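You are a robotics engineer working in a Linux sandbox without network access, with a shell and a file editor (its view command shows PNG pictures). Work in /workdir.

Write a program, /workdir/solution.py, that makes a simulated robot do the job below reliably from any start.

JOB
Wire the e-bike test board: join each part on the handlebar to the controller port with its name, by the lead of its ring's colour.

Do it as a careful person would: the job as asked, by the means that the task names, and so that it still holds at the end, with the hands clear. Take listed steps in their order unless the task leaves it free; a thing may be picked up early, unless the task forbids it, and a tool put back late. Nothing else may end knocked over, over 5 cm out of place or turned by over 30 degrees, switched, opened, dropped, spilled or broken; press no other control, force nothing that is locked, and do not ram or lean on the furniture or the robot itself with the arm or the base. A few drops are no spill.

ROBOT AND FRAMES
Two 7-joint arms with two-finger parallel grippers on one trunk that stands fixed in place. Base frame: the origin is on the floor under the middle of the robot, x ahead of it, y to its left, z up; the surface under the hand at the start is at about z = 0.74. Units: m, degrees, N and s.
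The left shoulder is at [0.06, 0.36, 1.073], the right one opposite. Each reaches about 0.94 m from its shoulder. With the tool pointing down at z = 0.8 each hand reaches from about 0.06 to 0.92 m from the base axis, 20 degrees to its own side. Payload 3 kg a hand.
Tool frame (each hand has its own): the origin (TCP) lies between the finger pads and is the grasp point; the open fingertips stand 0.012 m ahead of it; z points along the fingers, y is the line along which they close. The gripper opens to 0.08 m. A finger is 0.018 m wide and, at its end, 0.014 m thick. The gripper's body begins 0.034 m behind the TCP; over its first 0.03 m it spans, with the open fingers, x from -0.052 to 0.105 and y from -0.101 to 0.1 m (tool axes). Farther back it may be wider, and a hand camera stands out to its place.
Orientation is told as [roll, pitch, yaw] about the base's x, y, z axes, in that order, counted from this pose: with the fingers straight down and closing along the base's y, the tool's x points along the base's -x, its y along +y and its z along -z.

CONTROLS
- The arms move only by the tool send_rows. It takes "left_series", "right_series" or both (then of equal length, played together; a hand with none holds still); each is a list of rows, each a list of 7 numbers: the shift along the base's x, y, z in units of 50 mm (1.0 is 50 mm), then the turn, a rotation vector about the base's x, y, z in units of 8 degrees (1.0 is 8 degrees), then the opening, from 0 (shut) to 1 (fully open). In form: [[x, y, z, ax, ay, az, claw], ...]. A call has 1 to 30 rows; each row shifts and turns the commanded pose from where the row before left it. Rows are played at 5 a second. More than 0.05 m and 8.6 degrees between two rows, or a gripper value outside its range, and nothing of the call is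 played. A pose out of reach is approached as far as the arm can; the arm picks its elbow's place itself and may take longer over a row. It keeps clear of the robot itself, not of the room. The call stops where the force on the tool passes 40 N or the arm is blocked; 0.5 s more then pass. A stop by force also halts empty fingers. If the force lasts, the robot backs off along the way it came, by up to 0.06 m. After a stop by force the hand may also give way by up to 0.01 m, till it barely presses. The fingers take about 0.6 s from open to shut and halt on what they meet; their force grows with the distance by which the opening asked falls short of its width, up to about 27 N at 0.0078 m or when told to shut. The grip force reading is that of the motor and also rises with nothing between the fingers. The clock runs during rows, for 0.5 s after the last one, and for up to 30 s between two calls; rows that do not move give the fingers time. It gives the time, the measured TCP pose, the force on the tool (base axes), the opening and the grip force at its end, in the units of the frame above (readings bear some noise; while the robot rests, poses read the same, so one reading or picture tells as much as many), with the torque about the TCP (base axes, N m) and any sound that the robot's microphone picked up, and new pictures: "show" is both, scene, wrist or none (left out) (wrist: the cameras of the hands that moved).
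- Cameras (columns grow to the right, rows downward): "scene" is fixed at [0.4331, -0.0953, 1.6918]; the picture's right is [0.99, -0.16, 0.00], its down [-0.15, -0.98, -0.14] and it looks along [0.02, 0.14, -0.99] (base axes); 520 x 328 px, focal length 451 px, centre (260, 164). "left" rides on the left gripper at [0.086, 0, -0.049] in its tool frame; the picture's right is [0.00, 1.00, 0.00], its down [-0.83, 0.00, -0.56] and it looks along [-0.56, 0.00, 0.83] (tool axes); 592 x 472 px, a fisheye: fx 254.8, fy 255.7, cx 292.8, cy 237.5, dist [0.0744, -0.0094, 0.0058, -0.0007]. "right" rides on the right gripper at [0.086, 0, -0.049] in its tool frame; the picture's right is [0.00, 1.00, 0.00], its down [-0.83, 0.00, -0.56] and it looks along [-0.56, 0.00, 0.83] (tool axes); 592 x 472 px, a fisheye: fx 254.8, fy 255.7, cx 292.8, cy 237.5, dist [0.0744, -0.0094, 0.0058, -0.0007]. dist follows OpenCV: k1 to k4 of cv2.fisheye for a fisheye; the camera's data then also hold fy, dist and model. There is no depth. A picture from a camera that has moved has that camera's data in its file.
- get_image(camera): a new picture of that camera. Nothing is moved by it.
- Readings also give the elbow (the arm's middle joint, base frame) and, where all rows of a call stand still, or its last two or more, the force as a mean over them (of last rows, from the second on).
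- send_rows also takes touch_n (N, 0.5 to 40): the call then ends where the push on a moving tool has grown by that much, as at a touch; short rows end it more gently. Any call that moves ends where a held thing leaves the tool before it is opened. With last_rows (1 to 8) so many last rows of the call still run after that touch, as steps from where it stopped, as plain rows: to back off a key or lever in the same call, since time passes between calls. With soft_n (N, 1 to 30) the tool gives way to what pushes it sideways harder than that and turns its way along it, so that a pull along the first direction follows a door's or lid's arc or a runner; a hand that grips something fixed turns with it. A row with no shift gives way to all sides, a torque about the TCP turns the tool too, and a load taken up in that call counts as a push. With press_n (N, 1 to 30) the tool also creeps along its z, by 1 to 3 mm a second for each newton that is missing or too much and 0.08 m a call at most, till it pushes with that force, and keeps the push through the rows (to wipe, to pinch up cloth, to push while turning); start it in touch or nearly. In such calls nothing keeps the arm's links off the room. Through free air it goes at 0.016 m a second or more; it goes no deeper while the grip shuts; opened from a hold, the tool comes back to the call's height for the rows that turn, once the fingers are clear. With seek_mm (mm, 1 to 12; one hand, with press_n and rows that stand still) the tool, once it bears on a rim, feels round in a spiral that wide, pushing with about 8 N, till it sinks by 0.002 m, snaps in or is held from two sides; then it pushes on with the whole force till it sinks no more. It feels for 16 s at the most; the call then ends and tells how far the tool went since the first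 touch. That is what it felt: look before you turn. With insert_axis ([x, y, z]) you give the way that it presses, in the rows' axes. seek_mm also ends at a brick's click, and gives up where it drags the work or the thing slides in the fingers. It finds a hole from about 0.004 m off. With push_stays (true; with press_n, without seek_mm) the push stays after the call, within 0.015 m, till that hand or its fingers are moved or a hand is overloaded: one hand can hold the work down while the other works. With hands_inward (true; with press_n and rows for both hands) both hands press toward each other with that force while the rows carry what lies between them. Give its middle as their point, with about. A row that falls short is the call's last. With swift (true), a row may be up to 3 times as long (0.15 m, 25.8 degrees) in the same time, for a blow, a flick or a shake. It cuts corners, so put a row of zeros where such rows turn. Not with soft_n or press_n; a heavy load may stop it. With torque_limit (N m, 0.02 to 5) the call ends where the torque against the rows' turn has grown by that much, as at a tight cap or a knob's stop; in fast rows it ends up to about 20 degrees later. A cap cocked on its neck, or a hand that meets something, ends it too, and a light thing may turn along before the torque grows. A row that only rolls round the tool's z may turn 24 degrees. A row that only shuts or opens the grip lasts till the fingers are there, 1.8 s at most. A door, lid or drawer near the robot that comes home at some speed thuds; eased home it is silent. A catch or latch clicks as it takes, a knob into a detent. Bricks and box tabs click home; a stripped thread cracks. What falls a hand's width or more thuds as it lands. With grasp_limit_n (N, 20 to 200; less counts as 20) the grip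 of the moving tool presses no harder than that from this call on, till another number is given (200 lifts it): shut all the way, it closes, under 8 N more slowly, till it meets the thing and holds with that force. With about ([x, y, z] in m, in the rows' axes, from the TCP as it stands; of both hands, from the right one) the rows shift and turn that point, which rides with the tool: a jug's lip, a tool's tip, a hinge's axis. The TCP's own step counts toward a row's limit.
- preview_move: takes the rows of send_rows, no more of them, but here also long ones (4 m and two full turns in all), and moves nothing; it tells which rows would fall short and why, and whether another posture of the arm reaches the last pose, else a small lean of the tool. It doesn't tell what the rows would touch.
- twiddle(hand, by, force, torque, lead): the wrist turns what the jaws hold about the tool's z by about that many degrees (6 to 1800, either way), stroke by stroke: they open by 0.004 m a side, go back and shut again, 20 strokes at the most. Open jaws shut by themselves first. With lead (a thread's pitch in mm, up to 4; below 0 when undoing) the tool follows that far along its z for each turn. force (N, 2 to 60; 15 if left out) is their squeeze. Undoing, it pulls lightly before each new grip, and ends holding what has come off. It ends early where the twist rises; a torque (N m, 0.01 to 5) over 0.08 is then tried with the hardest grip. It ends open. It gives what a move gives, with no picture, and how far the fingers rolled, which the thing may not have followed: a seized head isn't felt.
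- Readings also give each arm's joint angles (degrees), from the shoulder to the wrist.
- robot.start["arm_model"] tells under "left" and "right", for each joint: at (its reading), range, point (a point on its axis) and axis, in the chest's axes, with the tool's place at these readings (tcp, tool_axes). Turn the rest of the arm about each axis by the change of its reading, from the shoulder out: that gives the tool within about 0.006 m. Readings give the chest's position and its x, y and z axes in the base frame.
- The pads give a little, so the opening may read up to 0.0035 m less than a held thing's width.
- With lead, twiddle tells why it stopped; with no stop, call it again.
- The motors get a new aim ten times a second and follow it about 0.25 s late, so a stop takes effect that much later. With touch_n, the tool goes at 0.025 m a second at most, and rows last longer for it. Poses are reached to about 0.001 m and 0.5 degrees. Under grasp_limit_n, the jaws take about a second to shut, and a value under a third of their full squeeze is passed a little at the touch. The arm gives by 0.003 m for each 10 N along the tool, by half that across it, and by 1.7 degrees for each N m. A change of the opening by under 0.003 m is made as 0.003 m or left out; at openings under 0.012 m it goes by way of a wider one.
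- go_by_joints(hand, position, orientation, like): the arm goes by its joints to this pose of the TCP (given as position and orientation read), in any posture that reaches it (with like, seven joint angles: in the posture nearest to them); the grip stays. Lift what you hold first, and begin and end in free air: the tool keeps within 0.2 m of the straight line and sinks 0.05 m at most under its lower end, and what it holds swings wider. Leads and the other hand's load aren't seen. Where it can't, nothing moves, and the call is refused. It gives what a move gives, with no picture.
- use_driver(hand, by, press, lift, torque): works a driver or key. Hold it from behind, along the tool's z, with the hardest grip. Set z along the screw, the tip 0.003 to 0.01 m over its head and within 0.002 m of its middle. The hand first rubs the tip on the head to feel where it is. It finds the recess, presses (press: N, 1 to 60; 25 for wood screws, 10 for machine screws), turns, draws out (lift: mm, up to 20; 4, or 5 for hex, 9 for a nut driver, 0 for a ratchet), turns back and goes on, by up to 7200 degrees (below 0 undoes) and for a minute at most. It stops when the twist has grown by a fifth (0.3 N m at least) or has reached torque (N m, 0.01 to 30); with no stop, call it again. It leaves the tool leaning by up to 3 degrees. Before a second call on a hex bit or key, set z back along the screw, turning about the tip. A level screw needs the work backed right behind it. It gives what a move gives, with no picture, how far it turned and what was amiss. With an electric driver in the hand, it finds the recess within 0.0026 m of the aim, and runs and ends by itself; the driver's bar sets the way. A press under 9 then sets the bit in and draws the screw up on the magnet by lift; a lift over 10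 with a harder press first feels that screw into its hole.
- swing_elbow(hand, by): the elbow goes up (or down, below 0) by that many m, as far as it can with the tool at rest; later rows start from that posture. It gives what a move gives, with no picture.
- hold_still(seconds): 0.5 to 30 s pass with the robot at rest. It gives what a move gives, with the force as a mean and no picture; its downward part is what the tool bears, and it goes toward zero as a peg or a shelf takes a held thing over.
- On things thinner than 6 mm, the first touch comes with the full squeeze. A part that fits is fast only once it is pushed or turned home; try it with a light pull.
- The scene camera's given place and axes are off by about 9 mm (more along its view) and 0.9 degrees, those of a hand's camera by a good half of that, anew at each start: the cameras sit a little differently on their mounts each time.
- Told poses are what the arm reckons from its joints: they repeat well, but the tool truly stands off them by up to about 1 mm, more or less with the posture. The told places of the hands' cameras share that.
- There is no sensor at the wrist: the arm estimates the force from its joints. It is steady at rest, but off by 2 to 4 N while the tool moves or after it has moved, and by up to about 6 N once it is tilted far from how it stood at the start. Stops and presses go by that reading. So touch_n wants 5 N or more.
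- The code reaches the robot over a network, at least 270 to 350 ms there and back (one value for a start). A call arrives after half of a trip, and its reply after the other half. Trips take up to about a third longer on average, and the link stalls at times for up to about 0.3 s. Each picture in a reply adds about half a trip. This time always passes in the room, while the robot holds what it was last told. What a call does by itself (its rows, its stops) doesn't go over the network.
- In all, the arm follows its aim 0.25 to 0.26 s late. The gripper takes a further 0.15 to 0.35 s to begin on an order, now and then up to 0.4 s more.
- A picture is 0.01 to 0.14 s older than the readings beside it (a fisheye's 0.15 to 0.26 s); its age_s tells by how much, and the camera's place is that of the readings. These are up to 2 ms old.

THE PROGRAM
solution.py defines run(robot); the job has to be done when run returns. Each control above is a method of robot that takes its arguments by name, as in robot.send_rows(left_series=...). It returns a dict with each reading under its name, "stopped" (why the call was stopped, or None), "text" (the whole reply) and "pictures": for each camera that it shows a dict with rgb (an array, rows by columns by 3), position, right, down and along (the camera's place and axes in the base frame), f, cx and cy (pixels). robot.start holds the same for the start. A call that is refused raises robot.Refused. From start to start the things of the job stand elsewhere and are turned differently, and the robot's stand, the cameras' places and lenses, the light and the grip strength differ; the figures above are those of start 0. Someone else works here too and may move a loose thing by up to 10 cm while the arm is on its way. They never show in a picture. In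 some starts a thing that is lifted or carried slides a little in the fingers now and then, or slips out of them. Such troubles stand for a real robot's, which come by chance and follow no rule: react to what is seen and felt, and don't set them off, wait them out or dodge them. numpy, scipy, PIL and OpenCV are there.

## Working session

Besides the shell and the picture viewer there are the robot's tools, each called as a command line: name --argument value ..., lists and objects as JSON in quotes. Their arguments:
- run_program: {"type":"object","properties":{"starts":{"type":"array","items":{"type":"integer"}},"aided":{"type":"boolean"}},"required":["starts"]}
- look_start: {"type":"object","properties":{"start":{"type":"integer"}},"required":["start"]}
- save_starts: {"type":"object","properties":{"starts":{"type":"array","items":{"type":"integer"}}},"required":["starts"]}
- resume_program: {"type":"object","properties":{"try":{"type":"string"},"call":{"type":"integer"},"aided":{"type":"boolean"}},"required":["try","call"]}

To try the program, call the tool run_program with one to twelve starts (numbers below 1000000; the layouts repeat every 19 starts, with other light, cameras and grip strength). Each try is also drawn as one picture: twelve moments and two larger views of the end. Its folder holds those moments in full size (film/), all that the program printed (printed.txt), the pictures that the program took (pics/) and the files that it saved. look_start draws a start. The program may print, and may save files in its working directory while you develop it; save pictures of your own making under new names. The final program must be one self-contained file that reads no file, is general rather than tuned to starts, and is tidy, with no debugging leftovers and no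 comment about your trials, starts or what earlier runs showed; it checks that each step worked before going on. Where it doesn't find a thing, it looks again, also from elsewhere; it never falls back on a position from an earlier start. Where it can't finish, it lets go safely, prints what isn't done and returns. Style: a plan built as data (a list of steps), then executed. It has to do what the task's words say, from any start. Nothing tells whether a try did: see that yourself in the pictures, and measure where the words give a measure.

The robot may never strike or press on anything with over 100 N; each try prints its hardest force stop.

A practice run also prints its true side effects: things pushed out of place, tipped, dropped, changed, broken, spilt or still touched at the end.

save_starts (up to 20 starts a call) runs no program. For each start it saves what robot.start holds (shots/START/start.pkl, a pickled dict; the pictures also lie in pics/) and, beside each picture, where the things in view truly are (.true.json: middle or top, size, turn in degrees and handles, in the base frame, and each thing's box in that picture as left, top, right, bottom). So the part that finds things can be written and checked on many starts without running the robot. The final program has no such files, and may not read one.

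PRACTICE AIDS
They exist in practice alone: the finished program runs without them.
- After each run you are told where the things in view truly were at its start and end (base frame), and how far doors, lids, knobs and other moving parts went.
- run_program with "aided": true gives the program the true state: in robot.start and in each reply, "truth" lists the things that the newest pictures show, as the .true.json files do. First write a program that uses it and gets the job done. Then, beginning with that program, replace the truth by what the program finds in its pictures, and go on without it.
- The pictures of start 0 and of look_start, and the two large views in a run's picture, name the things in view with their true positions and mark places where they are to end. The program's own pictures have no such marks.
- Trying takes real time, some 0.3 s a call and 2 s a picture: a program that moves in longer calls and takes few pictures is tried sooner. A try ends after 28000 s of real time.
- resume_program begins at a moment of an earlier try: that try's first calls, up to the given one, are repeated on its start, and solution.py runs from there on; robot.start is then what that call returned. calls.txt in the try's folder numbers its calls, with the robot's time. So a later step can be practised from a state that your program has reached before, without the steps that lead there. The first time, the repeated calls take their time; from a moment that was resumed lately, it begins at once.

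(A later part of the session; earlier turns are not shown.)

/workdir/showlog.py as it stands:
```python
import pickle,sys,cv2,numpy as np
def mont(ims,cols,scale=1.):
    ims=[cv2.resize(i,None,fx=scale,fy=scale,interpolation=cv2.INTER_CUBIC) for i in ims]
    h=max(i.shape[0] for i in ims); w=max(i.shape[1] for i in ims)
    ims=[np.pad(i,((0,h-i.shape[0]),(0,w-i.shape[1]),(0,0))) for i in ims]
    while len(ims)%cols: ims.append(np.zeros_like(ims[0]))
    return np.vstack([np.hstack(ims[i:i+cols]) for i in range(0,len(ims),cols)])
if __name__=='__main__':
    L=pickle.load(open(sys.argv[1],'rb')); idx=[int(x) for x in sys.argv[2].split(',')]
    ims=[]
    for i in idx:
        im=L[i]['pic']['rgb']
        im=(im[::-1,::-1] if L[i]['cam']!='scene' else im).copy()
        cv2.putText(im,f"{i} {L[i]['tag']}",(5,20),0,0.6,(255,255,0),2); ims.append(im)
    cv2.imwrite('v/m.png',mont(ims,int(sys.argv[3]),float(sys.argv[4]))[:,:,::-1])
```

```bash
cd /workdir && sed -n 420,600p src/p6_bench.py; cat src/p5_grasp.py
```

```text
            self.grip_seated(socket, lead, self.clear_column(socket, lead))
            self.arm.push(N, 20, 1.6)
            note("pressed", socket, (1e3 * (self.arm.pose - self.home(socket, self.hold))[:3]).round(1))
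            self.leave_seated(socket)
        self.pressed.add(socket)

    def unplug(self, socket, lead):
        """Take a seated plug out again, by the way that its cable was led in."""
        self.grip_seated(socket, lead, self.columns[socket])
        self.snapped.discard(socket)
        self.seated.discard(socket)
        self.arm.withdraw(-0.024 * N, speed=0.02)
        self.carry_out()

    def carry_out(self):
        way, self.way_out = self.way_out, []
        self.carry(*way, raised(shifted(way[-1], -0.02 * N), 0.16), speed=0.08)

    def lay_down(self):
        """Lay the held plug where its lead stays on the table."""
        lead, pose = self.hold.lead, self.arm.pose
        if self.way_out:
            self.carry_out()
        elif pose[2] < 0.15:
            self.carry(raised(np.r_[pose[0], min(pose[1], -0.105), pose[2:]], 0.15))
        if self.anchor(lead) is not None:
            self.carry(raised(np.r_[self.arm.pose[0], -0.105, self.arm.pose[2:]], 0.15))
            self.rest_free_end()
        else:
            self.carry_over(2)
            self.lay_tail(2)
            spots = list(itertools.product(np.arange(-0.12, -0.06, 0.01), np.arange(-0.1, -0.155, -0.01)))
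            self.set_down(self.free_spot(lead, spots, (-0.08, -0.125), 175), 175)

    def let_go(self):
        """After a step has failed: lay down what is still held, and get the hand clear."""
        arm = self.arm
        self.scene_is_fresh = False
        try:
            if self.hold and arm.width > PLUG_WIDTHS[0]:
                self.lay_down()
        except (Trouble, self.robot.Refused) as trouble:
            print(f"While laying the plug down: {trouble}.")
        if arm.opening == 0.0:
            self.release()
        self.way_out = []
        arm.move(raised(arm.pose, TRAVEL_HEIGHT))


# ------------------------------------------------------------------------------------------------- plan

@dataclass
class Step:
    action: callable
    arguments: tuple = ()
    lead: int = None


LOOK_OVER = Step(Bench.look_over)
FIRST_STEPS = [Step(Bench.find_board), Step(Bench.find_sockets), Step(Bench.read_names), LOOK_OVER]
SETBACKS_PER_LEAD = 6
MOST_ROUNDS = 30


def lead_order(bench, leads, setbacks):
    """Leads that are half done come first, then those easiest to take with the ones before them out of the way."""
    order, left = [], list(leads)

    def cost(lead):
        if bench.anchor(lead) is not None:
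            return -20.0 + 10 * setbacks[lead]
        scene, port = bench.scene.without(order), bench.sockets[lead][0]
        grasp = choose_grasp(scene, lead, tilt_for(port), bench.arm)
        if grasp is None:
            return 20.0
        if not scene.is_right_end(grasp.plug):
            return -10.0 + grasp.cost + 2 * setbacks[lead]
        tail = MARKS[port] + (0.26, -0.145, -0.04)
        crowded = any((np.linalg.norm(cloud - tail, axis=1) < 0.03).any() for cloud in scene.without([lead]).clouds)
        return grasp.cost + 2 * setbacks[lead] + 6 * (RINGS[lead][0] > 0.15) + 8 * grasp.plug.centre[1] + crowded

    while left:
        order.append(min(left, key=cost))
        left.remove(order[-1])
    return order


def lead_steps(bench, lead):
    port, ring = bench.sockets[lead]
    ends = bench.loose_ends(lead)
    steps = []
    if len(ends) == 2:
        steps = [(Bench.take, lead, tilt_for(port)), (Bench.draw_out, port)]
    else:
        grasp = choose_grasp(bench.scene, lead, tilt_for(ends[0]), bench.arm)
        if grasp is None or (ends == [port] and not grasp.square):
            steps = [(Bench.unplug, port + ring - ends[0], lead), (Bench.carry_over, port)]
    if steps:
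        steps += [(Bench.lay_tail, port), (Bench.bring, port), (Bench.plug_in, port)]
    last = ring if steps else ends[0]
    steps += [(Bench.take, lead, tilt_for(last)), (Bench.swing_in,), (Bench.bring, last), (Bench.plug_in, last)]
    return [Step(action, tuple(arguments), lead) for action, *arguments in steps]


def wiring_plan(bench, setbacks):
    """The steps for all that is still to be wired, and then a last press on the plugs that may have been tugged."""
    leads = [lead for lead in range(len(RINGS)) if setbacks[lead] < SETBACKS_PER_LEAD]
    order = lead_order(bench, filter(bench.loose_ends, leads), setbacks)
    steps = [step for lead in order for step in lead_steps(bench, lead)]
    ports, rings = ([(bench.sockets[lead][end], lead) for lead in leads] for end in (0, 1))
    steps += [Step(Bench.press_home, (port, lead), lead) for port, lead in ports if bench.has_crept(port)]
    rings = [(ring, lead) for ring, lead in rings if steps or ring not in bench.pressed]
    return steps + [Step(Bench.press_home, (ring, lead), lead) for ring, lead in rings]


def execute(bench, plan):
    """Carry out a plan; gives the step that failed, or None."""
    for step in plan:
        try:
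            note("step", step)
            step.action(bench, *step.arguments)
        except (Trouble, bench.robot.Refused) as trouble:
            subject = "the board" if step.lead is None else f"the {bench.palette.names[step.lead]} lead"
            print(f"Setback with {subject} ({step.action.__name__}): {trouble}.")
            bench.let_go()
            return step
    return None


def run(robot):
    bench = Bench(robot)
    if execute(bench, FIRST_STEPS):
        print("Not done: no lead is wired.")
        return
    setbacks = [0] * len(RINGS)
    for _ in range(MOST_ROUNDS):
        plan = wiring_plan(bench, setbacks)
        if not plan:
            break
        failed = execute(bench, plan)
        if failed:
            setbacks[failed.lead] += 1
        execute(bench, [LOOK_OVER])
    bench.arm.unwind()
    unfinished = [name for lead, name in enumerate(bench.palette.names) if bench.loose_ends(lead)]
    print(f"Not done: the leads {', '.join(unfinished)}." if unfinished else "All five leads are wired.")


# ----------------------------------------------------------------------------------------------- grasps

TABLE_FRONT, TABLE_LEFT = -0.215, -0.245
CABLE_THICKNESS = 0.005
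FIXTURES = ([((-0.243, -0.006, -0.01), (0.243, 0.11, 0.012)),       # base plate
             ((-0.105, 0.0, 0.0), (0.105, 0.05, 0.066)),            # controller
             ((-0.24, 0.062, 0.08), (0.24, 0.09, 0.11)),            # handlebar
             ((-0.22, 0.068, 0.11), (0.27, 0.11, 0.172))]           # what stands on the parts
            + [((u - 0.01, 0.06, 0.0), (u + 0.01, 0.09, 0.115)) for u in (-0.135, 0.135)]
            + [((u - 0.029, 0.052, 0.075), (u + 0.029, 0.1, 0.162)) for u in RINGS[:, 0]])
HAND_BOXES = [((-0.024, -0.104, -0.06), (0.024, 0.1, -0.034)),      # palm
              ((-0.03, -0.104, -0.1), (0.03, 0.1, -0.06)),
              ((-0.052, -0.018, -0.084), (-0.03, 0.018, -0.046)),   # boss in front
              ((0.03, -0.02, -0.085), (0.112, 0.02, -0.064)),       # camera
              ((0.08, -0.02, -0.064), (0.102, 0.02, -0.051)),
              ((-0.055, -0.055, -0.2), (0.055, 0.055, -0.1))]       # wrist


def box_surface(boxes, step=0.009):
    """Points spread over the faces of boxes."""
    points = []
    for low, high in boxes:
        ticks = [np.linspace(a, b, math.ceil((b - a) / step) + 1) for a, b in zip(low, high)]
        grid = np.stack(np.meshgrid(*ticks), -1).reshape(-1, 3)
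        points.append(grid[((grid == low) | (grid == high)).any(1)])
    return np.vstack(points)


def box_distance(points, boxes):
    """Each point's distance to the nearest box; below zero inside one."""
    nearest = np.full(len(points), np.inf)
    for low, high in boxes:
        beyond = np.maximum(low - points, points - high)
        nearest = np.minimum(nearest, np.linalg.norm(beyond.clip(0), axis=1) + beyond.max(1).clip(None, 0))
    return nearest


HAND_POINTS = box_surface(HAND_BOXES[:-1]), box_surface(HAND_BOXES[-1:], 0.03)


def hand_fits(pose, opening, fixtures):
    """Whether the hand keeps off the table and the fixtures in this pose and while it comes down to it."""
    axes = tool_axes(*pose[3:])
    body = pose[:3] + np.vstack(HAND_POINTS) @ axes.T
    fingers = pose[:3] + box_surface(finger_boxes(opening)) @ axes.T
    over_table = (body[:, 1] > TABLE_FRONT - 0.01) & (body[:, 0] > TABLE_LEFT - 0.01)
    if (body[over_table, 2] < 0.012).any():
        return False
    columns = [((*low[:2], -1.0), high) for low, high in fixtures]
    body = body[(body[:, 1] > -0.05) & (body[:, 2] < 0.18)]
    return (box_distance(body, columns) > 0.003).all() and (box_distance(fingers, columns) > 0.0005).all()


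@dataclass
class Grasp:
    plug: Plug
    pose: np.ndarray
    opening: float
    cost: float
    square: bool


@dataclass
class Scene:
    """What a survey showed: for each lead its cloud of points and its loose plugs. Also the grasps that failed."""
    clouds: list
    plugs: list
    failed: list
    fixtures: list = field(default_factory=lambda: list(FIXTURES))

    def without(self, leads):
        return Scene([cloud[:0] if lead in leads else cloud for lead, cloud in enumerate(self.clouds)],
                     [[] if lead in leads else plugs for lead, plugs in enumerate(self.plugs)],
                     self.failed, self.fixtures)

    def cost_of_repeating(self, pose):
        """Grows with each failed grasp that was much like this one."""
        return 1.5 * sum(math.exp(-(np.linalg.norm(other.pose[:3] - pose[:3]) / 0.005) ** 2
                                  - (wrap(other.pose[3] - pose[3]) / 15) ** 2) for other in self.failed)

    def is_right_end(self, plug):
        others = [other for other in self.plugs[plug.lead] if other is not plug]
        return plug.centre[0] > others[0].centre[0] if others else abs(wrap(plug.heading)) < 90

    def clutter(self, plug):
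        """Points of the other plugs and of the other cables round a plug."""
        solids = [other.surface() for plugs in self.plugs for other in plugs if other is not plug]
        cables = [cloud for lead, cloud in enumerate(self.clouds) if lead != plug.lead]
        return [points[np.linalg.norm(points - plug.centre, axis=1) < 0.16]
                for points in (np.vstack(solids + [np.zeros((0, 3))]), np.vstack(cables))]


def crowding(pose, opening, solids, cables):
    """The cost of what lies where the hand comes down: up to 4 for a cable that may be caught, 10 for a plug."""
    flat = tool_axes(pose[3], 0.0)
    sin = math.sin(math.radians(pose[4]))

    def under(points, centre, half_length, half_width, floor):
        x, y, _ = ((points - pose[:3]) @ flat).T
        return ((abs(x - centre) < half_length) & (abs(y) < half_width) & (points[:, 2] > floor)).sum()

    tips = pose[2] - tip_depth(pose[4])
    floor = tips + 0.003 if tips > CABLE_THICKNESS else -1.0
    cost = 10.0 * min(1.0, under(solids, -0.012 * sin, 0.0095, opening / 2 + 0.014, -1.0) / 3)
    cost += min(2.0, 0.02 * under(cables, -0.012 * sin, 0.0095, opening / 2 + 0.014, floor))
    cost += min(2.0, 0.1 * under(cables, -0.012 * sin, 0.0095, opening / 2 + 0.002, floor))
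    cost += 0.002 * under(cables, 0.04 * sin, 0.03, 0.1, pose[2] + 0.025)
    return cost + 0.002 * under(cables, 0.09, 0.04, 0.02, pose[2] + 0.05 - 0.1 * sin)


def tip_depth(lean):
    """How far the lowest edge of the fingertips is below the TCP."""
    return 0.012 * math.cos(math.radians(lean)) + 0.009 * abs(math.sin(math.radians(lean)))


def grasp_pose(plug, heading, lean, ahead=0.0, aside=0.0, above=0.0012):
    """The tool pose whose fingertips end just above the underside of the plug."""
    centre = plug.centre + ahead * plug.axis + aside * direction(plug.heading + 90)
    underside = max(centre[2] - BODY_RADIUS, 0.0) if centre[2] > -0.01 else centre[2] - BODY_RADIUS
    return np.r_[centre[:2], underside + tip_depth(lean) + above, heading, lean]


def best_grasp(grasps, scene, arm):
    """The cheapest of some grasps that the arm reaches and the hand has room for."""
    for grasp in grasps:
        grasp.cost += scene.cost_of_repeating(grasp.pose)
    for grasp in sorted(grasps, key=lambda g: g.cost):
        grasp.pose[3] = arm.nearest_heading(grasp.pose)
        if arm.reaches(grasp.pose) and hand_fits(grasp.pose, grasp.opening, scene.fixtures):
            return grasp
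    return None


def square_grasp(plug, tilt, scene, arm):
    """A grasp across the plug's body that leaves its pin free, with the hand leaning by `tilt` against it."""
    clutter, grasps = scene.clutter(plug), []
    for ahead in (-0.006, -0.009, -0.012, -0.004):
        for opening, aside in ((0.022, 0.0), (0.018, 0.0), (0.02, 0.0015), (0.02, -0.0015)):
            pose = grasp_pose(plug, plug.heading, tilt + plug.pitch, ahead, aside)
            cost = crowding(pose, opening, *clutter) + 60 * abs(ahead + 0.006) + 50 * (0.022 - opening + abs(aside))
            grasps.append(Grasp(plug, pose, opening, cost, square=True))
    return best_grasp(grasps, scene, arm)


def any_grasp(plug, scene, arm):
    """A grasp from any side, maybe above a neighbouring cable, good enough for moving the plug to a better place."""
    clutter, grasps, surface = scene.clutter(plug), [], plug.surface(cable=0.02)
    skews = (0, 20, -20, 35, -35, 48, -48, 60, -60)
    postures = [(lean, 0.0012) for lean in (-20, 0, 15, 28)] + [(0, CABLE_THICKNESS + 0.0007)]
    offsets = ((0, 0), (0.005, 0), (-0.005, 0), (0, 0.003), (0, -0.003))
    for skew, flip, (lean, above), (ahead, aside) in itertools.product(skews, (0, 180), postures, offsets):
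        pose = grasp_pose(plug, plug.heading + skew + flip, lean, ahead, aside, above)
        shift = 0.008 * math.sin(math.radians(lean))
        pose[:3] -= shift * direction(pose[3])
        local = (surface - pose[:3]) @ tool_axes(pose[3], 0.0)
        opening = 2 * abs(local[abs(local[:, 0] + shift) < 0.0115, 1]).max() + 0.005
        cost = (crowding(pose, opening, *clutter) + (skew / 45) ** 2 + abs(lean - 10) / 60 + flip / 900
                + 60 * abs(ahead) + 100 * abs(aside) + 50 * above)
        if opening < FULL_OPENING:
            grasps.append(Grasp(plug, pose, opening, cost, square=False))
    return best_grasp(grasps, scene, arm)


def choose_grasp(scene, lead, tilt, arm, tolerance=1.5):
    """The best way to take a loose plug: rather the lead's right one, and squarely if that costs up to `tolerance`."""
    grasps = []
    for plug in scene.plugs[lead]:
        options = [square_grasp(plug, tilt, scene, arm)]
        if options[0] is None or options[0].cost > tolerance:
            options.append(any_grasp(plug, scene, arm))
        for grasp in filter(None, options):
            grasp.cost += (0.0 if grasp.square else 1.2) + (0.0 if scene.is_right_end(plug) else 5.0)
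            grasps.append(grasp)
    return min(grasps, key=lambda grasp: grasp.cost, default=None)


@dataclass
class Hold:
    """How a plug sits in the fingers: how far its centre is ahead of and below the TCP, and the hand's lean on it."""
    lead: int
    ahead: float
    below: float
    tilt: float

    @classmethod
    def of(cls, plug, pose):
        offset = plug.centre - pose[:3]
        return cls(plug.lead, offset @ direction(pose[3], plug.pitch), offset @ direction(pose[3], plug.pitch - 90),
                   pose[4] - plug.pitch)

    def offset(self, heading, pitch):
        return self.ahead * direction(heading, pitch) + self.below * direction(heading, pitch - 90)

    def plug(self, pose):
        """Where the plug is when the tool has this pose."""
        pitch = pose[4] - self.tilt
        return Plug(self.lead, pose[:3] + self.offset(pose[3], pitch), pose[3], pitch)

    def pose(self, centre, heading):
        """The tool pose that puts the plug there, level."""
        return np.r_[centre - self.offset(heading, 0.0), heading, self.tilt]

    def seen(self, view, palette, pose):
        """The hold as the hand camera shows it while the plug faces the board; None where it is not made out.

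        Down the plug's middle line there are three edges: the tops of its body, of its black boot and of its cable.
        """
        plug, heights = self.plug(pose), span(0.026, 0.0002)
        rear = plug.centre - BODY_HALF * plug.axis
        chroma = palette.chroma(view.sample(plane(rear, U, Z, span(0.0012, 0.0004), heights)).mean(1), self.lead)
        slope = ndimage.gaussian_filter1d(chroma, 2, order=1)
        slope /= ndimage.maximum_filter1d(chroma, 15) + 0.12 * chroma.max() + 1e-6
        lift, pitch = np.meshgrid(span(0.009, 0.0001), np.radians(np.arange(-14, 28, 0.5)))
        _, behind, above = (view.position - rear) * (1, -1, 1)

        def edge(ahead, radius):
            n = BODY_HALF + ahead * np.cos(pitch) - radius * np.sin(pitch)
            z = lift + ahead * np.sin(pitch) + radius * np.cos(pitch)
            return np.interp(above + (z - above) * behind / (behind + n), heights, slope)

        match = edge(-BODY_HALF, 0.0045) - edge(BODY_HALF, BODY_RADIUS) - 0.5 * edge(-BODY_HALF - BOOT_LENGTH, 0.0024)
        best = np.unravel_index(np.argmax(match - 0.25 * abs(pitch)), match.shape)
        if match[best] < 0.16:
            return None
        return Hold.of(Plug(self.lead, plug.centre + lift[best] * Z, plug.heading, math.degrees(pitch[best])), pose)
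```

```bash
cd /workdir && cat src/p1_base.py src/p2_board.py src/p3_read.py; cat tl.py; cat src/dev_rec.py
```

```text
"""Wire the e-bike test board with the right arm.

All geometry is in the board frame: the origin lies on the table under the controller's middle port,
u runs to the right along the board, n into the board and z up. A tool pose is (u, n, z, heading, lean):
the heading (degrees from +u) is where a held plug points, and a lean tips the fingertips that way.
"""
import itertools
import math
from dataclasses import dataclass, field

import cv2
import numpy as np
from scipy import ndimage, optimize
from scipy.spatial.transform import Rotation

U, N, Z = np.eye(3)

# The board.
TABLE_HEIGHT = 0.74
PORTS = np.array([[0.040 * i, 0.0, 0.040] for i in range(-2, 3)])
RINGS = np.array([[0.095 * i, 0.0523, 0.095] for i in range(-2, 3)])
MARKS = np.vstack([PORTS, RINGS])
FACING = 90.0

FULL_OPENING = 0.08


class Trouble(Exception):
    """A step did not work."""


def unit(vector):
    return vector / np.linalg.norm(vector, axis=-1, keepdims=True)


def wrap(degrees):
    return (degrees + 180.0) % 360.0 - 180.0


def ramp(x, zero, one):
    return np.clip((x - zero) / (one - zero), 0.0, 1.0)


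def direction(heading, pitch=0.0):
    h, p = math.radians(heading), math.radians(pitch)
    return np.array([math.cos(h) * math.cos(p), math.sin(h) * math.cos(p), math.sin(p)])


def tool_axes(heading, lean, roll=0.0):
    return Rotation.from_euler("xyz", [roll, -lean, heading], degrees=True).as_matrix() @ np.diag([-1.0, 1.0, -1.0])


def raised(pose, height):
    return np.r_[pose[:2], max(pose[2], height), pose[3:]]


def shifted(pose, shift):
    return np.r_[pose[:3] + shift, pose[3:]]


class Frame:
    """An upright frame, given by its origin and yaw in the robot's base frame."""

    def __init__(self, origin=(0.0, 0.0, 0.0), yaw=0.0):
        self.origin, self.yaw = np.array(origin, float), float(yaw)
        self.axes = Rotation.from_euler("z", yaw, degrees=True).as_matrix()

    def to_base(self, points):
        return np.asarray(points) @ self.axes.T + self.origin

    def from_base(self, points):
        return (np.asarray(points) - self.origin) @ self.axes


# ---------------------------------------------------------------------------------------------- cameras

class View:
    """A picture with its camera placed in a frame. `mount` corrects the camera's told place and axes."""

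    def __init__(self, picture, frame, mount=np.zeros(6)):
        told = np.array([picture["right"], picture["down"], picture["along"]], float)
        self.rgb = picture["rgb"]
        self.position = frame.from_base(picture["position"] + mount[:3] @ told)
        self.axes = Rotation.from_rotvec(mount[3:]).as_matrix().T @ told @ frame.axes
        self.focal = (float(picture["f"]), float(picture.get("fy", picture["f"])))
        self.centre = (float(picture["cx"]), float(picture["cy"]))
        self.fisheye = [float(k) for k in picture["dist"]] if "dist" in picture else None

    def stretch(self, angle):
        k, square = self.fisheye, angle * angle
        return 1 + square * (k[0] + square * (k[1] + square * (k[2] + square * k[3])))

    def project(self, points):
        points = np.asarray(points)
        kind = np.float32 if points.dtype == np.float32 else float
        local = (points - self.position.astype(kind)) @ self.axes.T.astype(kind)
        x, y, depth = local[..., 0], local[..., 1], local[..., 2]
        if self.fisheye:
            radius = np.maximum(np.hypot(x, y), 1e-9)
            angle = np.minimum(np.arctan2(radius, depth), 1.5)
            scale = angle * self.stretch(angle) / radius
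        else:
            scale = 1 / depth
        return np.stack([self.centre[0] + self.focal[0] * scale * x, self.centre[1] + self.focal[1] * scale * y], -1)

    def sample(self, points, image=None, outside=0):
        """The picture (or an image of its size) at a 2-D array of 3-D points."""
        pixels = self.project(points).astype(np.float32)
        return cv2.remap(self.rgb if image is None else image, pixels, None, cv2.INTER_LINEAR,
                         borderValue=(outside,) * 4)


def plane(origin, across, along, xs, ys):
    """A grid of points; its columns run over xs and its rows over ys."""
    return origin + xs[None, :, None] * across + ys[:, None, None] * along


def span(half, step):
    count = round(half / step)
    return np.arange(-count, count + 1) * step


# -------------------------------------------------------------------------------------------------- arm

class Arm:
    """One arm, moved through poses of `frame`. It keeps track of the commanded pose."""
    ROW_TIME = 0.2
    ROWS_PER_CALL = 30
    REST, REST_JOINTS = [0.66, -0.15, 1.04], [19, 15, 0, 105, 0, 58, -26]

    def __init__(self, robot, side):
        self.robot, self.side = robot, side
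        self.frame = Frame()
        self.reply = robot.start
        self.opening = FULL_OPENING
        self.heard = ""
        self.aim = np.zeros(6)
        self.aim = self.reading()
        model = robot.start["arm_model"][side]
        self.shoulder = np.array(robot.start["chest position"]) + model["point"][0]

    def reading(self):
        """The measured (x, y, z, yaw, lean, roll) in the base frame."""
        roll, pitch, yaw = self.reply[self.side + "_orientation"]
        return np.r_[self.reply[self.side + "_position"], self.aim[3] + wrap(yaw - self.aim[3]), -pitch, roll]

    @property
    def pose(self):
        now = self.reading()
        return np.r_[self.frame.from_base(now[:3]), now[3] - self.frame.yaw, now[4]]

    @property
    def axes(self):
        return self.frame.axes.T @ tool_axes(*self.reading()[3:])

    @property
    def width(self):
        return self.reply[self.side + "_gripper_width"]

    def wrist(self, pose):
        """From the shoulder to the middle of the wrist, in the base frame."""
        along = self.frame.axes @ tool_axes(*pose[3:])[:, 2]
        flange = self.frame.to_base(pose[:3]) - 0.207 * along - self.shoulder
        return flange - 0.088 * unit(flange - (flange @ along) * along)

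    def middle_heading(self, pose):
        """The heading at which the last joint is about in the middle of its range."""
        x, y, _ = self.wrist(pose)
        return math.degrees(math.atan2(y, x)) + 45.0 - self.frame.yaw

    def nearest_heading(self, pose):
        middle = self.middle_heading(pose)
        return middle + wrap(pose[3] - middle)

    def reaches(self, pose):
        return np.linalg.norm(self.wrist(pose)) < 0.7 and abs(pose[3] - self.middle_heading(pose)) < 150

    def within_reach(self, pose):
        """The pose, drawn toward the shoulder as far as needed."""
        pose = np.array(pose, float)
        while np.linalg.norm(self.wrist(pose)) > 0.7:
            pose[:2] -= 0.005 * unit((self.wrist(pose) @ self.frame.axes)[:2])
        return pose

    def is_at_aim(self):
        miss = np.abs(self.reading() - self.aim)
        return miss[:3].max() < 0.004 and miss[3:].max() < 2.5

    def play(self, rows, **options):
        self.reply = self.robot.send_rows(**{self.side + "_series": rows}, **options)
        self.heard += "".join(line for line in self.reply["text"].splitlines() if line.startswith("heard"))

    def send(self, rows, **options):
        """Play rows; tells whether the tool got to their end."""
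        self.play(rows, **options)
        if not (self.reply["stopped"] or options or self.is_at_aim()):
            self.play(self.rest(2))
        arrived = not self.reply["stopped"] and self.is_at_aim()
        if not arrived:
            self.aim = self.reading()
        return arrived

    def push(self, along, force, seconds, **options):
        """Press along a direction of the frame."""
        rows = self.rest(round(seconds / self.ROW_TIME))
        self.play(rows, press_n=force, insert_axis=(self.frame.axes @ along).tolist(), **options)
        self.aim = self.reading()

    def withdraw(self, *shifts, speed):
        """Leave a contact for free air, where the reading tells the commanded pose again."""
        pose = self.pose
        self.move(*(shifted(pose, shift) for shift in shifts), speed=speed)
        self.aim = self.reading()

    def rest(self, count):
        return [[0.0] * 6 + [self.opening / FULL_OPENING]] * count

    def grip(self, opening):
        self.opening = opening
        self.send(self.rest(3))

    def move(self, *poses, speed=0.2, turn=38.0, **options):
        """Go through the poses, easing in and out; tells whether it got to the last one."""
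        knots = np.array([self.aim] + [np.r_[self.frame.to_base(p[:3]), p[3] + self.frame.yaw, p[4], 0.0]
                                       for p in poses])
        legs = np.diff(knots, axis=0)
        times = np.maximum(np.linalg.norm(legs[:, :3], axis=1) / speed, np.linalg.norm(legs[:, 3:], axis=1) / turn)
        times = np.r_[0.0, np.cumsum(times + 1e-6)]
        pace = np.r_[0.5, np.ones(max(0, math.ceil(times[-1] / self.ROW_TIME) - 1)), 0.5]
        clock = np.r_[0.0, np.cumsum(pace)] * times[-1] / pace.sum()
        path = np.stack([np.interp(clock, times, column) for column in knots.T], 1)
        rows = []
        for here, there in zip(path, path[1:]):
            spin = Rotation.from_matrix(tool_axes(*there[3:]) @ tool_axes(*here[3:]).T).as_rotvec(degrees=True)
            rows.append(np.r_[(there[:3] - here[:3]) / 0.05, spin / 8, self.opening / FULL_OPENING].tolist())
        rows += self.rest(1)
        for first in range(0, len(rows), self.ROWS_PER_CALL):
            self.aim = path[min(first + self.ROWS_PER_CALL, len(path) - 1)]
            if not self.send(rows[first:first + self.ROWS_PER_CALL], **options):
                return False
        return True

    def unwind(self):
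        """Bring the elbow back up and the joints back to their middles, in free air."""
        self.move(np.r_[self.frame.from_base(self.REST), 45.0 - self.frame.yaw, 0.0])
        if np.abs(np.subtract(self.reply[self.side + "_joint angles"], self.REST_JOINTS)).max() > 20:
            try:
                self.reply = self.robot.go_by_joints(hand=self.side, position=self.REST, orientation=[0, 0, 45],
                                                     like=self.REST_JOINTS)
            except self.robot.Refused:
                self.reply = self.robot.swing_elbow(hand=self.side, by=0.3)
            self.aim = self.reading()

    def picture(self, camera=None):
        camera = camera or self.side
        return self.robot.get_image(camera=camera)["pictures"][camera]


# ------------------------------------------------------------------------------------------------ board

def locate_board(picture):
    """The board's rough frame from a picture taken from above: a pale controller with five dark parts behind it."""
    view, step = View(picture, Frame()), 0.005
    xs, ys = np.arange(0.1, 1.15, step), np.arange(-0.65, 0.65, step)
    typical = np.median(view.rgb.max(2))
    low, high = (view.sample(plane((TABLE_HEIGHT + z) * Z, U, N, xs, ys), outside=90).astype(np.float32) + 1
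                 for z in (0.066, 0.121))
    pale = ramp(low[..., 2] / low.max(2), 0.7, 0.8) * ramp(low.max(2) / typical, 0.4, 1.4)
    dark = ramp(high.max(2) / typical, 0.8, 0.5)
    x, y = np.meshgrid(span(0.26, step), span(0.26, step))

    def contrast(image, inside, outside):
        return cv2.filter2D(image, -1, (inside / inside.sum() - outside / outside.sum()).astype(np.float32))

    found = []
    for yaw in range(-135, 45, 3):
        cos, sin, _ = direction(yaw)
        u, n = x * cos + y * sin, y * cos - x * sin
        top = (abs(u) < 0.103) & (abs(n - 0.025) < 0.023)
        rim = (abs(u) < 0.16) & (abs(n + 0.006) < 0.054) & ((abs(u) > 0.112) | (n < -0.025))
        parts = (abs(u) < 0.22) & (abs((u + 0.0475) % 0.095 - 0.0475) < 0.027) & (abs(n - 0.073) < 0.019)
        beside = (abs(u) < 0.22) & (abs(abs(n - 0.06) - 0.09) < 0.02)
        _, score, _, (column, row) = cv2.minMaxLoc(contrast(pale, top, rim) + contrast(dark, parts, beside))
        found.append((score, xs[column], ys[row], yaw))
    score, x, y, yaw = max(found)
    return Frame((x, y, TABLE_HEIGHT), yaw) if score > 1.15 else None


def find_mark(view, index, reach):
    """The pixel of a port (a dark dot) or a ring (a coloured circle) within `reach` of its expected place."""
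    is_ring, step = index >= len(PORTS), 0.0004
    size = 0.014 if is_ring else 0.006
    offsets = span(size + reach, step)
    patch = view.sample(plane(MARKS[index], U, Z, offsets, offsets)).astype(np.float32)
    radius = np.hypot(*np.meshgrid(span(size, step), span(size, step)))
    if is_ring:
        image, model = np.ptp(patch, axis=2), ramp(abs(radius - 0.0095), 0.0035, 0.0005)
    else:
        image, model = patch.mean(2), ramp(radius, 0.0018, 0.0044)
    scores = cv2.matchTemplate(image, model.astype(np.float32), cv2.TM_CCOEFF_NORMED)
    _, best, _, (column, row) = cv2.minMaxLoc(scores)
    if best < 0.75 or not (0 < row < len(scores) - 1 and 0 < column < len(scores) - 1):
        return None
    peaks = (column, scores[row, column - 1:column + 2]), (row, scores[row - 1:row + 2, column])
    shift = [(at - len(scores) // 2 + 0.5 * (a - c) / min(a - 2 * b + c, -1e-9)) * step for at, (a, b, c) in peaks]
    return view.project(MARKS[index] + shift[0] * U + shift[1] * Z)


def calibrate(pictures, frame, mount, marks, reach):
    """Fit the board's frame and the hand camera's mount to the marks seen. Also gives the number that agree."""
    sightings = []
    for picture in pictures:
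        view = View(picture, frame, mount)
        seen = {index: find_mark(view, index, reach) for index in marks}
        seen = {index: pixel for index, pixel in seen.items() if pixel is not None}
        if seen:
            sightings.append((picture, MARKS[list(seen)], np.array(list(seen.values()))))
    if not sightings:
        return frame, mount, 0

    def misses(x):
        board = Frame(x[:3], math.degrees(x[3]))
        return np.vstack([View(picture, board, x[4:]).project(points) - pixels
                          for picture, points, pixels in sightings])

    def residuals(x):
        return np.r_[misses(x).ravel(), x[4:7] / 0.02, x[7:] / 0.03]

    x = np.r_[frame.origin, math.radians(frame.yaw), mount]
    for loss in ("soft_l1", "cauchy"):
        x = optimize.least_squares(residuals, x, loss=loss, f_scale=0.5, x_scale=0.01).x
    agreeing = int((np.linalg.norm(misses(x), axis=1) < 1.0).sum())
    return Frame(x[:3], math.degrees(x[3])), x[4:], agreeing


def inked_stretch(profile, gap):
    """The slice of a profile that holds its strongest run of ink; gaps shorter than `gap` are bridged."""
    inked = profile > 0.5 * (np.percentile(profile, 75) + profile.min())
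    runs, count = ndimage.label(ndimage.binary_closing(np.pad(inked, gap), np.ones(gap))[gap:-gap])
    if not count:
        return slice(None)
    return ndimage.find_objects(runs)[np.argmax(ndimage.sum(profile, runs, range(1, count + 1)))][0]


def word_image(view, centre, half_width, half_height, ink_sign):
    """The word on an upright face, cut to its ink and scaled to a fixed size, and its width over its height."""
    step = 0.00025
    grey = view.sample(plane(centre, U, -Z, span(half_width, step), span(half_height, step))).mean(2)
    ink = ndimage.white_tophat(ink_sign * grey, size=(round(1.4 * half_height / step), round(half_height / step)))
    ink = ink[inked_stretch(ink.std(1), 2)]
    ink = ink[:, inked_stretch(np.sqrt((ink ** 2).mean(0)), 12)]
    word = cv2.resize(ink.astype(np.float32), (96, 16), interpolation=cv2.INTER_AREA)
    return cv2.GaussianBlur(word, (0, 0), 1.5), ink.shape[1] / ink.shape[0]


def match_names(views):
    """For each part the index of the port that bears the same word, and how clearly this beats any swap."""
    parts = [[word_image(view, ring + 0.0185 * Z, 0.0275, 0.007, 1) for view in views] for ring in RINGS]
    ports = [[word_image(view, port + 0.018 * Z, 0.0195, 0.0055, -1) for view in views] for port in PORTS]

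    def likeness(part, port):
        shape = cv2.matchTemplate(part[0][1:-1, 2:-2], port[0], cv2.TM_CCOEFF_NORMED).max()
        return shape - 0.5 * abs(math.log(part[1] / port[1]))

    table = np.array([[max(likeness(a, b) for a in part for b in port) for port in ports] for part in parts])
    order = optimize.linear_sum_assignment(-table)[1]
    chosen = table[:, order]
    gain = chosen.diagonal()[:, None] + chosen.diagonal() - chosen - chosen.T
    return order, gain[~np.eye(len(order), dtype=bool)].min()


class Palette:
    """Tells the leads' colours, which are those of the rings, from wood, grey and black."""
    HUES = {"red": 0, "orange": 25, "yellow": 50, "green": 130, "blue": 220, "purple": 290}

    def __init__(self, views):
        def median(points):
            return np.median(np.vstack([view.sample(points).reshape(-1, 3) for view in views]), 0)

        self.white = median(plane(0.026 * Z, U, Z, span(0.09, 0.002), span(0.006, 0.002)))
        self.wood = median(plane(-0.06 * N, U, N, span(0.12, 0.003), span(0.04, 0.003)))
        circle = 0.0095 * np.array([[math.cos(a), 0.0, math.sin(a)] for a in np.arange(0, 6.28, 0.2)])
        rings = np.array([median((ring + circle)[None]) for ring in RINGS])
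        self.tints = self.tint(rings)
        hues = cv2.cvtColor((rings / self.white).astype(np.float32)[None], cv2.COLOR_RGB2HSV)[0, :, 0]
        self.names = [min(self.HUES, key=lambda name: abs(wrap(self.HUES[name] - hue))) for hue in hues]
        self.glare_covers = self.glare_table(rings)

    def glare_table(self, rings):
        """For clipped colours, how much of the pixel each lead likely covers; drawn up from all kinds of light."""
        random, count = np.random.default_rng(0), 300000

        def lit(colours, brightest):
            light = random.triangular(0.3, 0.6 * brightest, brightest, (count, 1))
            return light * colours + random.triangular(-0.2, 0.0, 0.6, (count, 1)) * self.white

        leads, cover = random.integers(len(rings), size=count), random.uniform(-2, 3, (count, 1)).clip(0, 1)
        ground = np.where(random.random((count, 1)) < 0.8, lit(self.wood, 1.6), lit(self.white, 3.0))
        rgb = (cover * lit(rings[leads], 2.1) + (1 - cover) * ground) * random.normal(1.0, 0.05, (count, 3))
        cells = rgb.clip(0, 255).astype(int).T // 8
        table = np.zeros((32, 32, 32, len(rings) + 1), np.float32)
        np.add.at(table, (*cells, leads), cover[:, 0])
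        np.add.at(table, (*cells, -1), 1.0)
        table = ndimage.gaussian_filter(table, (0.7, 0.7, 0.7, 0), mode="nearest")
        return table[..., :-1] / (table[..., -1:] + 0.01)

    def mend_glare(self, rgb, covers):
        """Sort clipped pixels anew. Where their colour would fit several leads, the pixels round them decide."""
        clipped = rgb.max(2) > 240
        likely = self.glare_covers[tuple(rgb[clipped].astype(int).T // 8)]
        amount = np.maximum(ramp(likely.sum(1), 0.2, 0.7), covers[clipped].sum(1))
        covers[clipped] = likely
        around = cv2.GaussianBlur(covers ** 2, (0, 0), 6)[clipped]
        leads = (around * (likely >= 0.01 * likely.max(1, keepdims=True))).argmax(1)
        covers[clipped] = amount[:, None] * np.eye(len(self.tints))[leads]

    def tint(self, rgb):
        """Chromaticity, with that of the wood at zero; very dark pixels tend there too."""
        balanced = (rgb + 0.02 * self.wood) / self.white
        wood = self.wood / self.white
        return (balanced / balanced.sum(-1, keepdims=True) - wood / wood.sum()).astype(np.float32)

    def chroma(self, rgb, lead):
        """How much of a lead's colour is in some pixels; grey, black and glaring white have none."""
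        amount = (rgb / self.white) @ unit(self.tints[lead] - self.tint(self.white))
        return amount.clip(0) * ramp(rgb.min(-1), 210, 170)

    def classify(self, rgb):
        """For each lead an image of how much of each pixel it covers, and one of how black the pixel is."""
        smooth = cv2.GaussianBlur(rgb.astype(np.float32), (0, 0), 0.6)
        tint, grey = self.tint(smooth), self.tint(self.white)
        bases = np.clip(self.tints @ grey / (grey @ grey), 0, 1)[:, None] * grey
        nearness = tint @ unit(self.tints).T
        closest = nearness.argmax(2)
        brightness = smooth.max(2) / self.wood.max()
        lit, gloss = ramp(smooth.max(2), 14, 30), np.clip(brightness / 1.1, 1.0, 1.5)
        covers = np.zeros_like(nearness)
        for lead, (pure, base) in enumerate(zip(self.tints, bases)):
            share = (tint - base) @ (pure - base) / ((pure - base) @ (pure - base))
            covers[..., lead] = ramp(share * gloss, 0.2, 0.7) * (closest == lead) * lit
        self.mend_glare(smooth, covers)
        return cv2.split(covers), ramp(brightness, 0.75, 0.35).astype(np.float32)
from dev import *
import numpy as np
exec(src('p1_base'))
np.set_printoptions(suppress=True,precision=1,linewidth=220)
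names=['orange','yellow','green','blue','red']
def I(v): return '('+','.join(f'{x:.0f}' for x in v)+')'
def F(v): return '('+','.join(f'{x:.1f}' for x in v)+')'
def pose(p): return I(np.r_[p[:3]*1e3,p[3:]])
def timeline(run,verbose=0,lo=0,hi=10**9):
    st,calls,notes=load(run)
    fr=[n for n in notes if n[1]=='scene']; f=Frame(*fr[-1][3]) if fr else Frame()
    def truth(i,lead,near=None):
        for c in calls[:i][::-1]:
            if c[0]=='get_image' and 'truth' in c[2]:
                t=true_plugs(c[2]['truth'],f,names[lead])
                if near is None: return t
                return min(t,key=lambda t:np.linalg.norm(t[0]-near)) if t else None
        return [] if near is None else None
    def tp(t): return I(np.r_[t[0]*1e3,wrap(t[1]),t[2]]) if t else '-'
    def pl(p): return I(np.r_[p['centre']*1e3,wrap(p['heading']),p['pitch']])+f"{p['score']:.2f}"
    def T(i): return next((c[2]['t'] for c in calls[:i][::-1] if 't' in c[2]),0)
    lead=None; seats=[]; done=0
    for n in notes+[(len(calls),'end')]:
        i,k=n[:2]
        for j in range(done,i):
            name,kw,r,where=calls[j]
            if not lo<=j<=hi: continue
            odd=name=='send_rows' and 'press_n' not in kw and (r.get('stopped') or 'heard' in r['text'])
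            if name=='send_rows' and 'right_series' in kw and (odd or verbose):
                o=r['right_orientation']; heard=[l for l in r['text'].split('\n') if l.startswith('heard')]
                print(f"    #{j} t{r['t']:.0f} {'/'.join(w for w in where[1:4] if w not in('move','run','execute'))} {pose(np.r_[f.from_base(r['right_position']),wrap(o[2]-f.yaw),-o[1],o[0]])} F{I(np.array(r['right_ft_force'])@f.axes)} w{r['right_gripper_width']*1e3:.1f} {(r['stopped'] or '').split(':',1)[-1][:45]} {heard or ''}")
            elif name=='get_image' and verbose and lead is not None and 'truth' in r: print(f'    #{j} {kw["camera"]}',*[tp(t) for t in truth(j+1,lead)])
        done=i
        if k=='step': lead=n[2][2]
        if not lo<=i<=hi: seats=[]; continue
        if k=='step':
            if n[2][0] in('take',) or verbose: print(f'#{i} t{T(i):.0f}',n[2][0],n[2][1],names[lead] if lead is not None else '')
        elif k=='seat':
            if (n[4] and (n[6]<0.25 or abs(n[5][1])>0.006)) or (not n[4] and n[6]>0.3): seats.append(f"{n[3]}{'*' if n[4] else '?'}{n[5][1]*1e3:.1f}/{n[6]:.2f}")
        elif k=='scene':
            ps=n[2]['plugs']; print(f'  #{i} sv',''.join(str(len(p)) for p in ps),' '.join(seats),end=' '); seats=[]
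            loose=lambda ts:[t for t in ts if np.linalg.norm(MARKS-0.014*N-t[0],axis=1).min()>0.004]
            print(*(['found',*[pl(p) for p in ps[lead]],'true',*[tp(t) for t in loose(truth(i,lead))]] if lead is not None else []))
        elif k=='hover':
            g=n[2]; print(f"  #{i} hover {'sq' if g['square'] else 'pinch'} {pose(g['pose'])} o{g['opening']*1e3:.0f} c{g['cost']:.1f} fit {pl(n[3])} true {tp(truth(i,lead,g['plug']['centre']))}")
        elif k=='hold':
            h,p,q=n[2:5]; t=truth(i,lead,p[:3]); rel=lambda c:F(np.array([c[0]-p[0],c[1]-p[1],p[2]-c[2]])*1e3)
            print(f"  #{i} hold ({h['ahead']*1e3:.1f},{h['below']*1e3:.1f},p{p[4]-h['tilt']:.0f}) "+(f"seen ({q['below']*1e3:.1f},p{p[4]-q['tilt']:.0f})" if q else 'unseen')+""+(f" true {rel(t[0])} p{t[2]:.0f}" if t else ''))
        elif k=='seek':
            s,near,end,want,text=n[2:7]; print(f"  #{i} seek {s} end-want {F((end-want)[:3]*1e3)} {'SNAP' if 'snap' in text else 'NO'} {T(i)-T(i-1):.0f}s")
        elif k=='column':
            if abs(n[3])>1e-6: print(f'  column {n[3]*1e3:.0f}')
        elif k=='touch': print(f'  t{n[2]}',end='')
        elif k!='end': print('  ',k,*n[2:])
if __name__=='__main__': timeline(sys.argv[1],*map(int,sys.argv[2:]))


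import pickle as _pickle, traceback as _tb, time as _time, dataclasses as _dc
_NOTES = []; _R = [None]
def _plain(x):
    if isinstance(x, Step): return (x.action.__name__, x.arguments, x.lead)
    if isinstance(x, Frame): return (x.origin.copy(), x.yaw)
    if _dc.is_dataclass(x): return {k: _plain(v) for k, v in vars(x).items()}
    if isinstance(x, (list, tuple)): return [_plain(v) for v in x]
    if isinstance(x, np.ndarray): return x.copy()
    return x
def note(*a): _NOTES.append((len(_R[0].calls), *_plain(a)))
class _Rec:
    def __init__(s, robot):
        s._r = robot; s.start = dict(robot.start); s.Refused = robot.Refused; s.calls = []
        s.start.setdefault('arm_model', {'left': {'point': [[0.06, 0.36, 0]]}, 'right': {'point': [[0.06, -0.36, 0]]}})
    def __getattr__(s, name):
        f = getattr(s._r, name)
        def call(**kw):
            import inspect
            where = [fr.function for fr in inspect.stack(0)[1:7]]
            r = f(**kw)
            s.calls.append((name, kw, dict(r), where))
            return r
        return call
_real_run = run
def run(robot):
    rec = _R[0] = _Rec(robot); t0 = _time.time()
    try:
        _real_run(rec)
    except Exception:
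        print(_tb.format_exc()[-400:])
    finally:
        print('real s', round(_time.time() - t0), 'cpu', round(_time.process_time()), 'sim', max([c[2].get('t', 0) for c in rec.calls] + [0]))
        _pickle.dump((rec.start, rec.calls, _NOTES), open('rec.pkl', 'wb'))
```

```bash
cd /workdir && python tl.py 057_start323 2>&1 | cut -c1-200 | head -90; cat st9.py; cat dev.py | head -60
```

```text
   names [1 0 4 2 3] 1.21
  #19 sv 22222  
#19 t31 take (2, 20.0) green
  #21 hover sq (140,-185,16,-4,20) o22 c0.0 fit (148,-182,6,-5,-1)0.71 true (149,-183,8,-5,0)
  #33 hold (5.6,9.0,p0) unseen true (0.3,9.9,6.3) p3
  t7.2  #36 seek 4 end-want (2.1,-1.2,-1.1) SNAP 2s
#40 t95 take (2, 28.0) green
  #49 sv 22122  found (332,-169,6,2,0)0.86 true (336,-167,9,2,0)
  #51 hover sq (326,-169,16,2,28) o22 c0.0 fit (333,-166,6,2,-1)0.82 true (336,-167,9,2,0)
  #69 sv 22122  
#69 t154 take (2, 28.0) green
  #71 hover pinch (62,-41,29,86,0) o54 c3.9 fit (55,-35,10,-39,42)0.79 true (60,-38,19,-161,-42)
  #80 sv 22122  
#80 t184 take (0, 20.0) orange
  #82 hover sq (217,-144,16,-0,20) o22 c0.1 fit (225,-141,6,-0,-1)0.79 true (226,-142,9,0,0)
    #86 t215 play/send (280,-122,223,6,38,-0) F(0,1,2) w19.8  ['heard: thud']
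  #98 sv 22122  
#98 t233 take (2, 28.0) green
  #100 hover pinch (59,-41,25,96,0) o65 c9.1 fit (53,-35,10,168,-24)0.78 true (60,-38,19,-160,-42)
  #109 sv 22122  
#109 t262 take (0, 20.0) orange
  #111 hover sq (380,-125,16,-1,20) o22 c0.0 fit (388,-122,6,-1,-1)0.84 true (390,-123,9,-1,0)
  #134 sv 22122  
#134 t325 take (3, 20.0) blue
  #136 hover sq (151,-117,16,0,20) o22 c0.2 fit (158,-114,6,-0,-1)0.80 true (160,-115,9,0,0)
  #148 hold (6.3,9.0,p-0) unseen true (-0.9,9.8,5.8) p4
  t5.9  #151 seek 2 end-want (0.7,-3.2,-3.2) NO 2s
  #155 hold (6.3,9.0,p-0) unseen true (0.3,8.8,6.3) p7
  t4.4  #158 seek 2 end-want (0.1,-2.4,-1.8) NO 2s
  #162 hold (6.3,9.0,p0) unseen true (-0.5,8.5,7.3) p6
  t4.1  #165 seek 2 end-want (0.5,-1.8,-1.4) NO 2s
    #177 t442 play/send (-73,-130,18,175,20,-0) F(-2,-0,3) w12.0  the force on the tool changed by as much as  
  #189 sv 22122  
#189 t464 take (1, 20.0) yellow
  #191 hover pinch (170,-39,16,-36,-20) o32 c2.4 fit (171,-34,7,-2,0)0.94 true (170,-35,9,-2,0)
  #206 sv 22122  found (339,-113,6,1,0)0.81 (-9,-52,6,168,0)0.83 true (-8,-50,9,169,0) (342,-111,8,0,0)
  #208 hover sq (333,-113,16,1,20) o22 c0.0 fit (340,-110,6,0,-1)0.88 true (342,-111,8,0,0)
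  #220 hold (6.6,9.4,p-0) unseen true (-0.2,10.0,7.7) p3
  t6.8  #223 seek 0 end-want (0.4,-4.5,-2.7) NO 2s
  #227 hold (6.6,9.4,p-0) unseen true (-0.5,9.5,7.6) p6
  t5.4  #230 seek 0 end-want (0.2,-3.6,-2.3) NO 2s
  #234 hold (6.6,9.4,p0) unseen true (-0.0,9.1,7.5) p7
  t5.2  #237 seek 0 end-want (0.1,-2.4,-2.6) NO 2s
    #249 t622 play/send (-114,-151,19,175,20,-0) F(-2,-0,1) w11.8  the force on the tool changed by as much as  
  #261 sv 22122  
#261 t642 take (3, 20.0) blue
  #263 hover sq (262,-97,16,5,20) o22 c0.0 fit (270,-93,6,4,-1)0.87 true (272,-95,9,4,0)
  #275 hold (6.0,8.8,p0) seen (9.6,p0) true (-0.7,9.8,7.5) p0
  t5.6  #278 seek 2 end-want (0.2,-0.4,-0.1) SNAP 2s
#282 t700 take (3, 28.0) blue
  #290 sv 22112  found (246,-116,6,13,0)0.89 true (248,-114,9,12,-1)
  #292 hover pinch (250,-115,18,-35,0) o42 c3.6 fit (249,-113,6,13,-0)0.92 true (248,-114,9,12,-1)
  #308 sv 22112  found (237,-161,6,9,0)0.89 true (240,-159,8,10,0)
  #310 hover sq (231,-162,16,9,28) o22 c0.0 fit (238,-159,6,10,-1)0.81 true (240,-159,8,10,0)
  #317 hold (5.4,10.0,p0) unseen true (-0.0,9.1,8.5) p1
  t5.6  #320 seek 8 end-want (-0.0,-0.5,-1.1) SNAP 2s
#324 t793 take (1, 20.0) yellow
  #333 sv 22102  found (-119,-146,6,178,0)0.83 (223,-79,6,17,0)0.86 true (226,-76,8,-162,0) (-118,-145,9,-3,0)
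  #335 hover sq (-113,-146,16,178,20) o22 c5.0 fit (-117,-148,6,178,-0)0.90 true (-118,-145,9,-3,0)
  #349 hold (6.3,9.1,p0) seen (11.0,p1) true (0.7,4.5,8.7) p2
  t2.0  #352 seek 0 end-want (-0.2,4.6,-0.2) SNAP 2s
#356 t874 take (1, 28.0) yellow
  #365 sv 21102  found (168,-114,6,18,0)0.82 true (171,-112,9,18,-1)
  #367 hover sq (164,-114,16,18,28) o20 c0.8 fit (170,-111,6,17,-1)0.87 true (171,-112,9,18,-1)
    #368 t906 play/send (164,-112,19,18,28,0) F(-1,0,5) w19.8  the force on the tool changed by as much as  
  #383 sv 21102  found (146,-162,6,13,0)0.84 true (150,-159,8,13,0)
  #385 hover sq (140,-163,16,13,28) o22 c0.0 fit (148,-159,6,14,-1)0.89 true (150,-159,8,13,0)
  #392 hold (5.4,9.4,p0) seen (9.9,p-1) true (-0.2,9.6,7.1) p0
  t7.5  #395 seek 6 end-want (0.4,-1.6,0.3) SNAP 2s
#399 t972 take (0, 20.0) orange
  #408 sv 20102  found (407,-155,6,-0,0)0.77 (70,-74,6,152,0)0.57 true (410,-152,9,-1,0) (71,-71,9,151,-1)
  #410 hover sq (401,-155,16,-0,20) o22 c0.0 fit (409,-152,6,-0,-1)0.87 true (410,-152,9,-1,0)
  column 15
  #422 hold (4.5,9.1,p0) seen (9.8,p0) true (-0.3,9.5,7.4) p0
  t6.5  #425 seek 1 end-want (0.5,-0.7,0.3) SNAP 2s
#429 t1042 take (0, 28.0) orange
  #437 sv 10102  found (234,-133,6,12,0)0.85 true (237,-131,9,13,0)
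  #439 hover sq (228,-134,16,12,28) o22 c0.0 fit (236,-131,6,12,-1)0.88 true (237,-131,9,13,0)
  #446 hold (6.3,10.1,p0) unseen true (-0.2,10.6,8.7) p0
  t7.2  #449 seek 5 end-want (0.0,-1.3,0.0) SNAP 2s
#453 t1094 take (4, 20.0) red
  #462 sv 00102  found (-131,-89,6,176,0)0.83 (221,-67,6,14,0)0.79 true (-129,-87,9,176,0) (223,-65,9,14,0)
  #464 hover sq (215,-69,16,14,20) o22 c0.0 fit (222,-65,6,13,-1)0.85 true (223,-65,9,14,0)
  #476 hold (5.2,8.5,p0) seen (11.1,p8) true (-0.2,9.4,8.6) p10
  t5.8  #479 seek 3 end-want (-0.1,-1.7,-1.0) NO 2s
  #483 hold (3.6,11.1,p0) unseen true (-0.5,7.4,9.0) p4
  t5.3  #486 seek 3 end-want (-0.2,-1.0,-2.2) NO 2s
  #490 hold (3.6,11.1,p0) unseen true (-0.1,5.3,8.7) p6
  t4.0  #493 seek 3 end-want (-0.1,4.5,-0.7) SNAP 2s
#497 t1191 take (4, 28.0) red
from dev import *
import numpy as np
G={}; exec(src('p1_base'),G)
o=[]
for fn in sorted(glob.glob('cset/*.pkl')):
    d=pickle.load(open(fn,'rb')); i,fr,m,_=d['surveys'][0]
    k=((fr[0][:2]-(0.5717,0.0563))/0.035355).round(); t=np.r_[np.array((0.5717,0.0563))+k*0.035355,0.74]
    e=(fr[0]-t)@G['Frame'](t,-45).axes*1e3; o.append(np.r_[e,fr[1]+45])
    if np.abs(e).max()>1.8: print(fn[5:-4],e.round(1),round(fr[1]+45,2),(m[:3]*1e3).round(1),np.degrees(m[3:]).round(2))
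o=np.array(o); print(len(o),o.mean(0).round(2),o.std(0).round(2))
import pickle,sys,time,glob
from showlog import mont
def src(*parts):
    return ''.join(open(f'/workdir/src/{p}.py').read() for p in parts)
def load(run): return pickle.load(open(f'/workdir/runs/{run}/rec.pkl','rb'))
def pics_of(calls,cam='right'):
    out=[]; last=None
    for name,kw,r,where in calls:
        if name=='get_image':
            if kw['camera']==cam: out.append(dict(r['pictures'][cam],truth=r.get('truth'),read=last,where=where))
        elif 't' in r: last=r
    return out
def look_of(G,p,f,m,pal):
    r=p['read']; o=r['right_orientation']
    return G['Look'](p,f,m,pal,f.from_base(r['right_position']),f.axes.T@G['tool_axes'](o[2],-o[1],o[0]),r['right_gripper_width'])
def true_plugs(truth,f,name):
    return [(f.from_base(t['centre']),t['yaw']+90-f.yaw,t['tilt']-90) for t in truth if t['name']==name+' plug']
```

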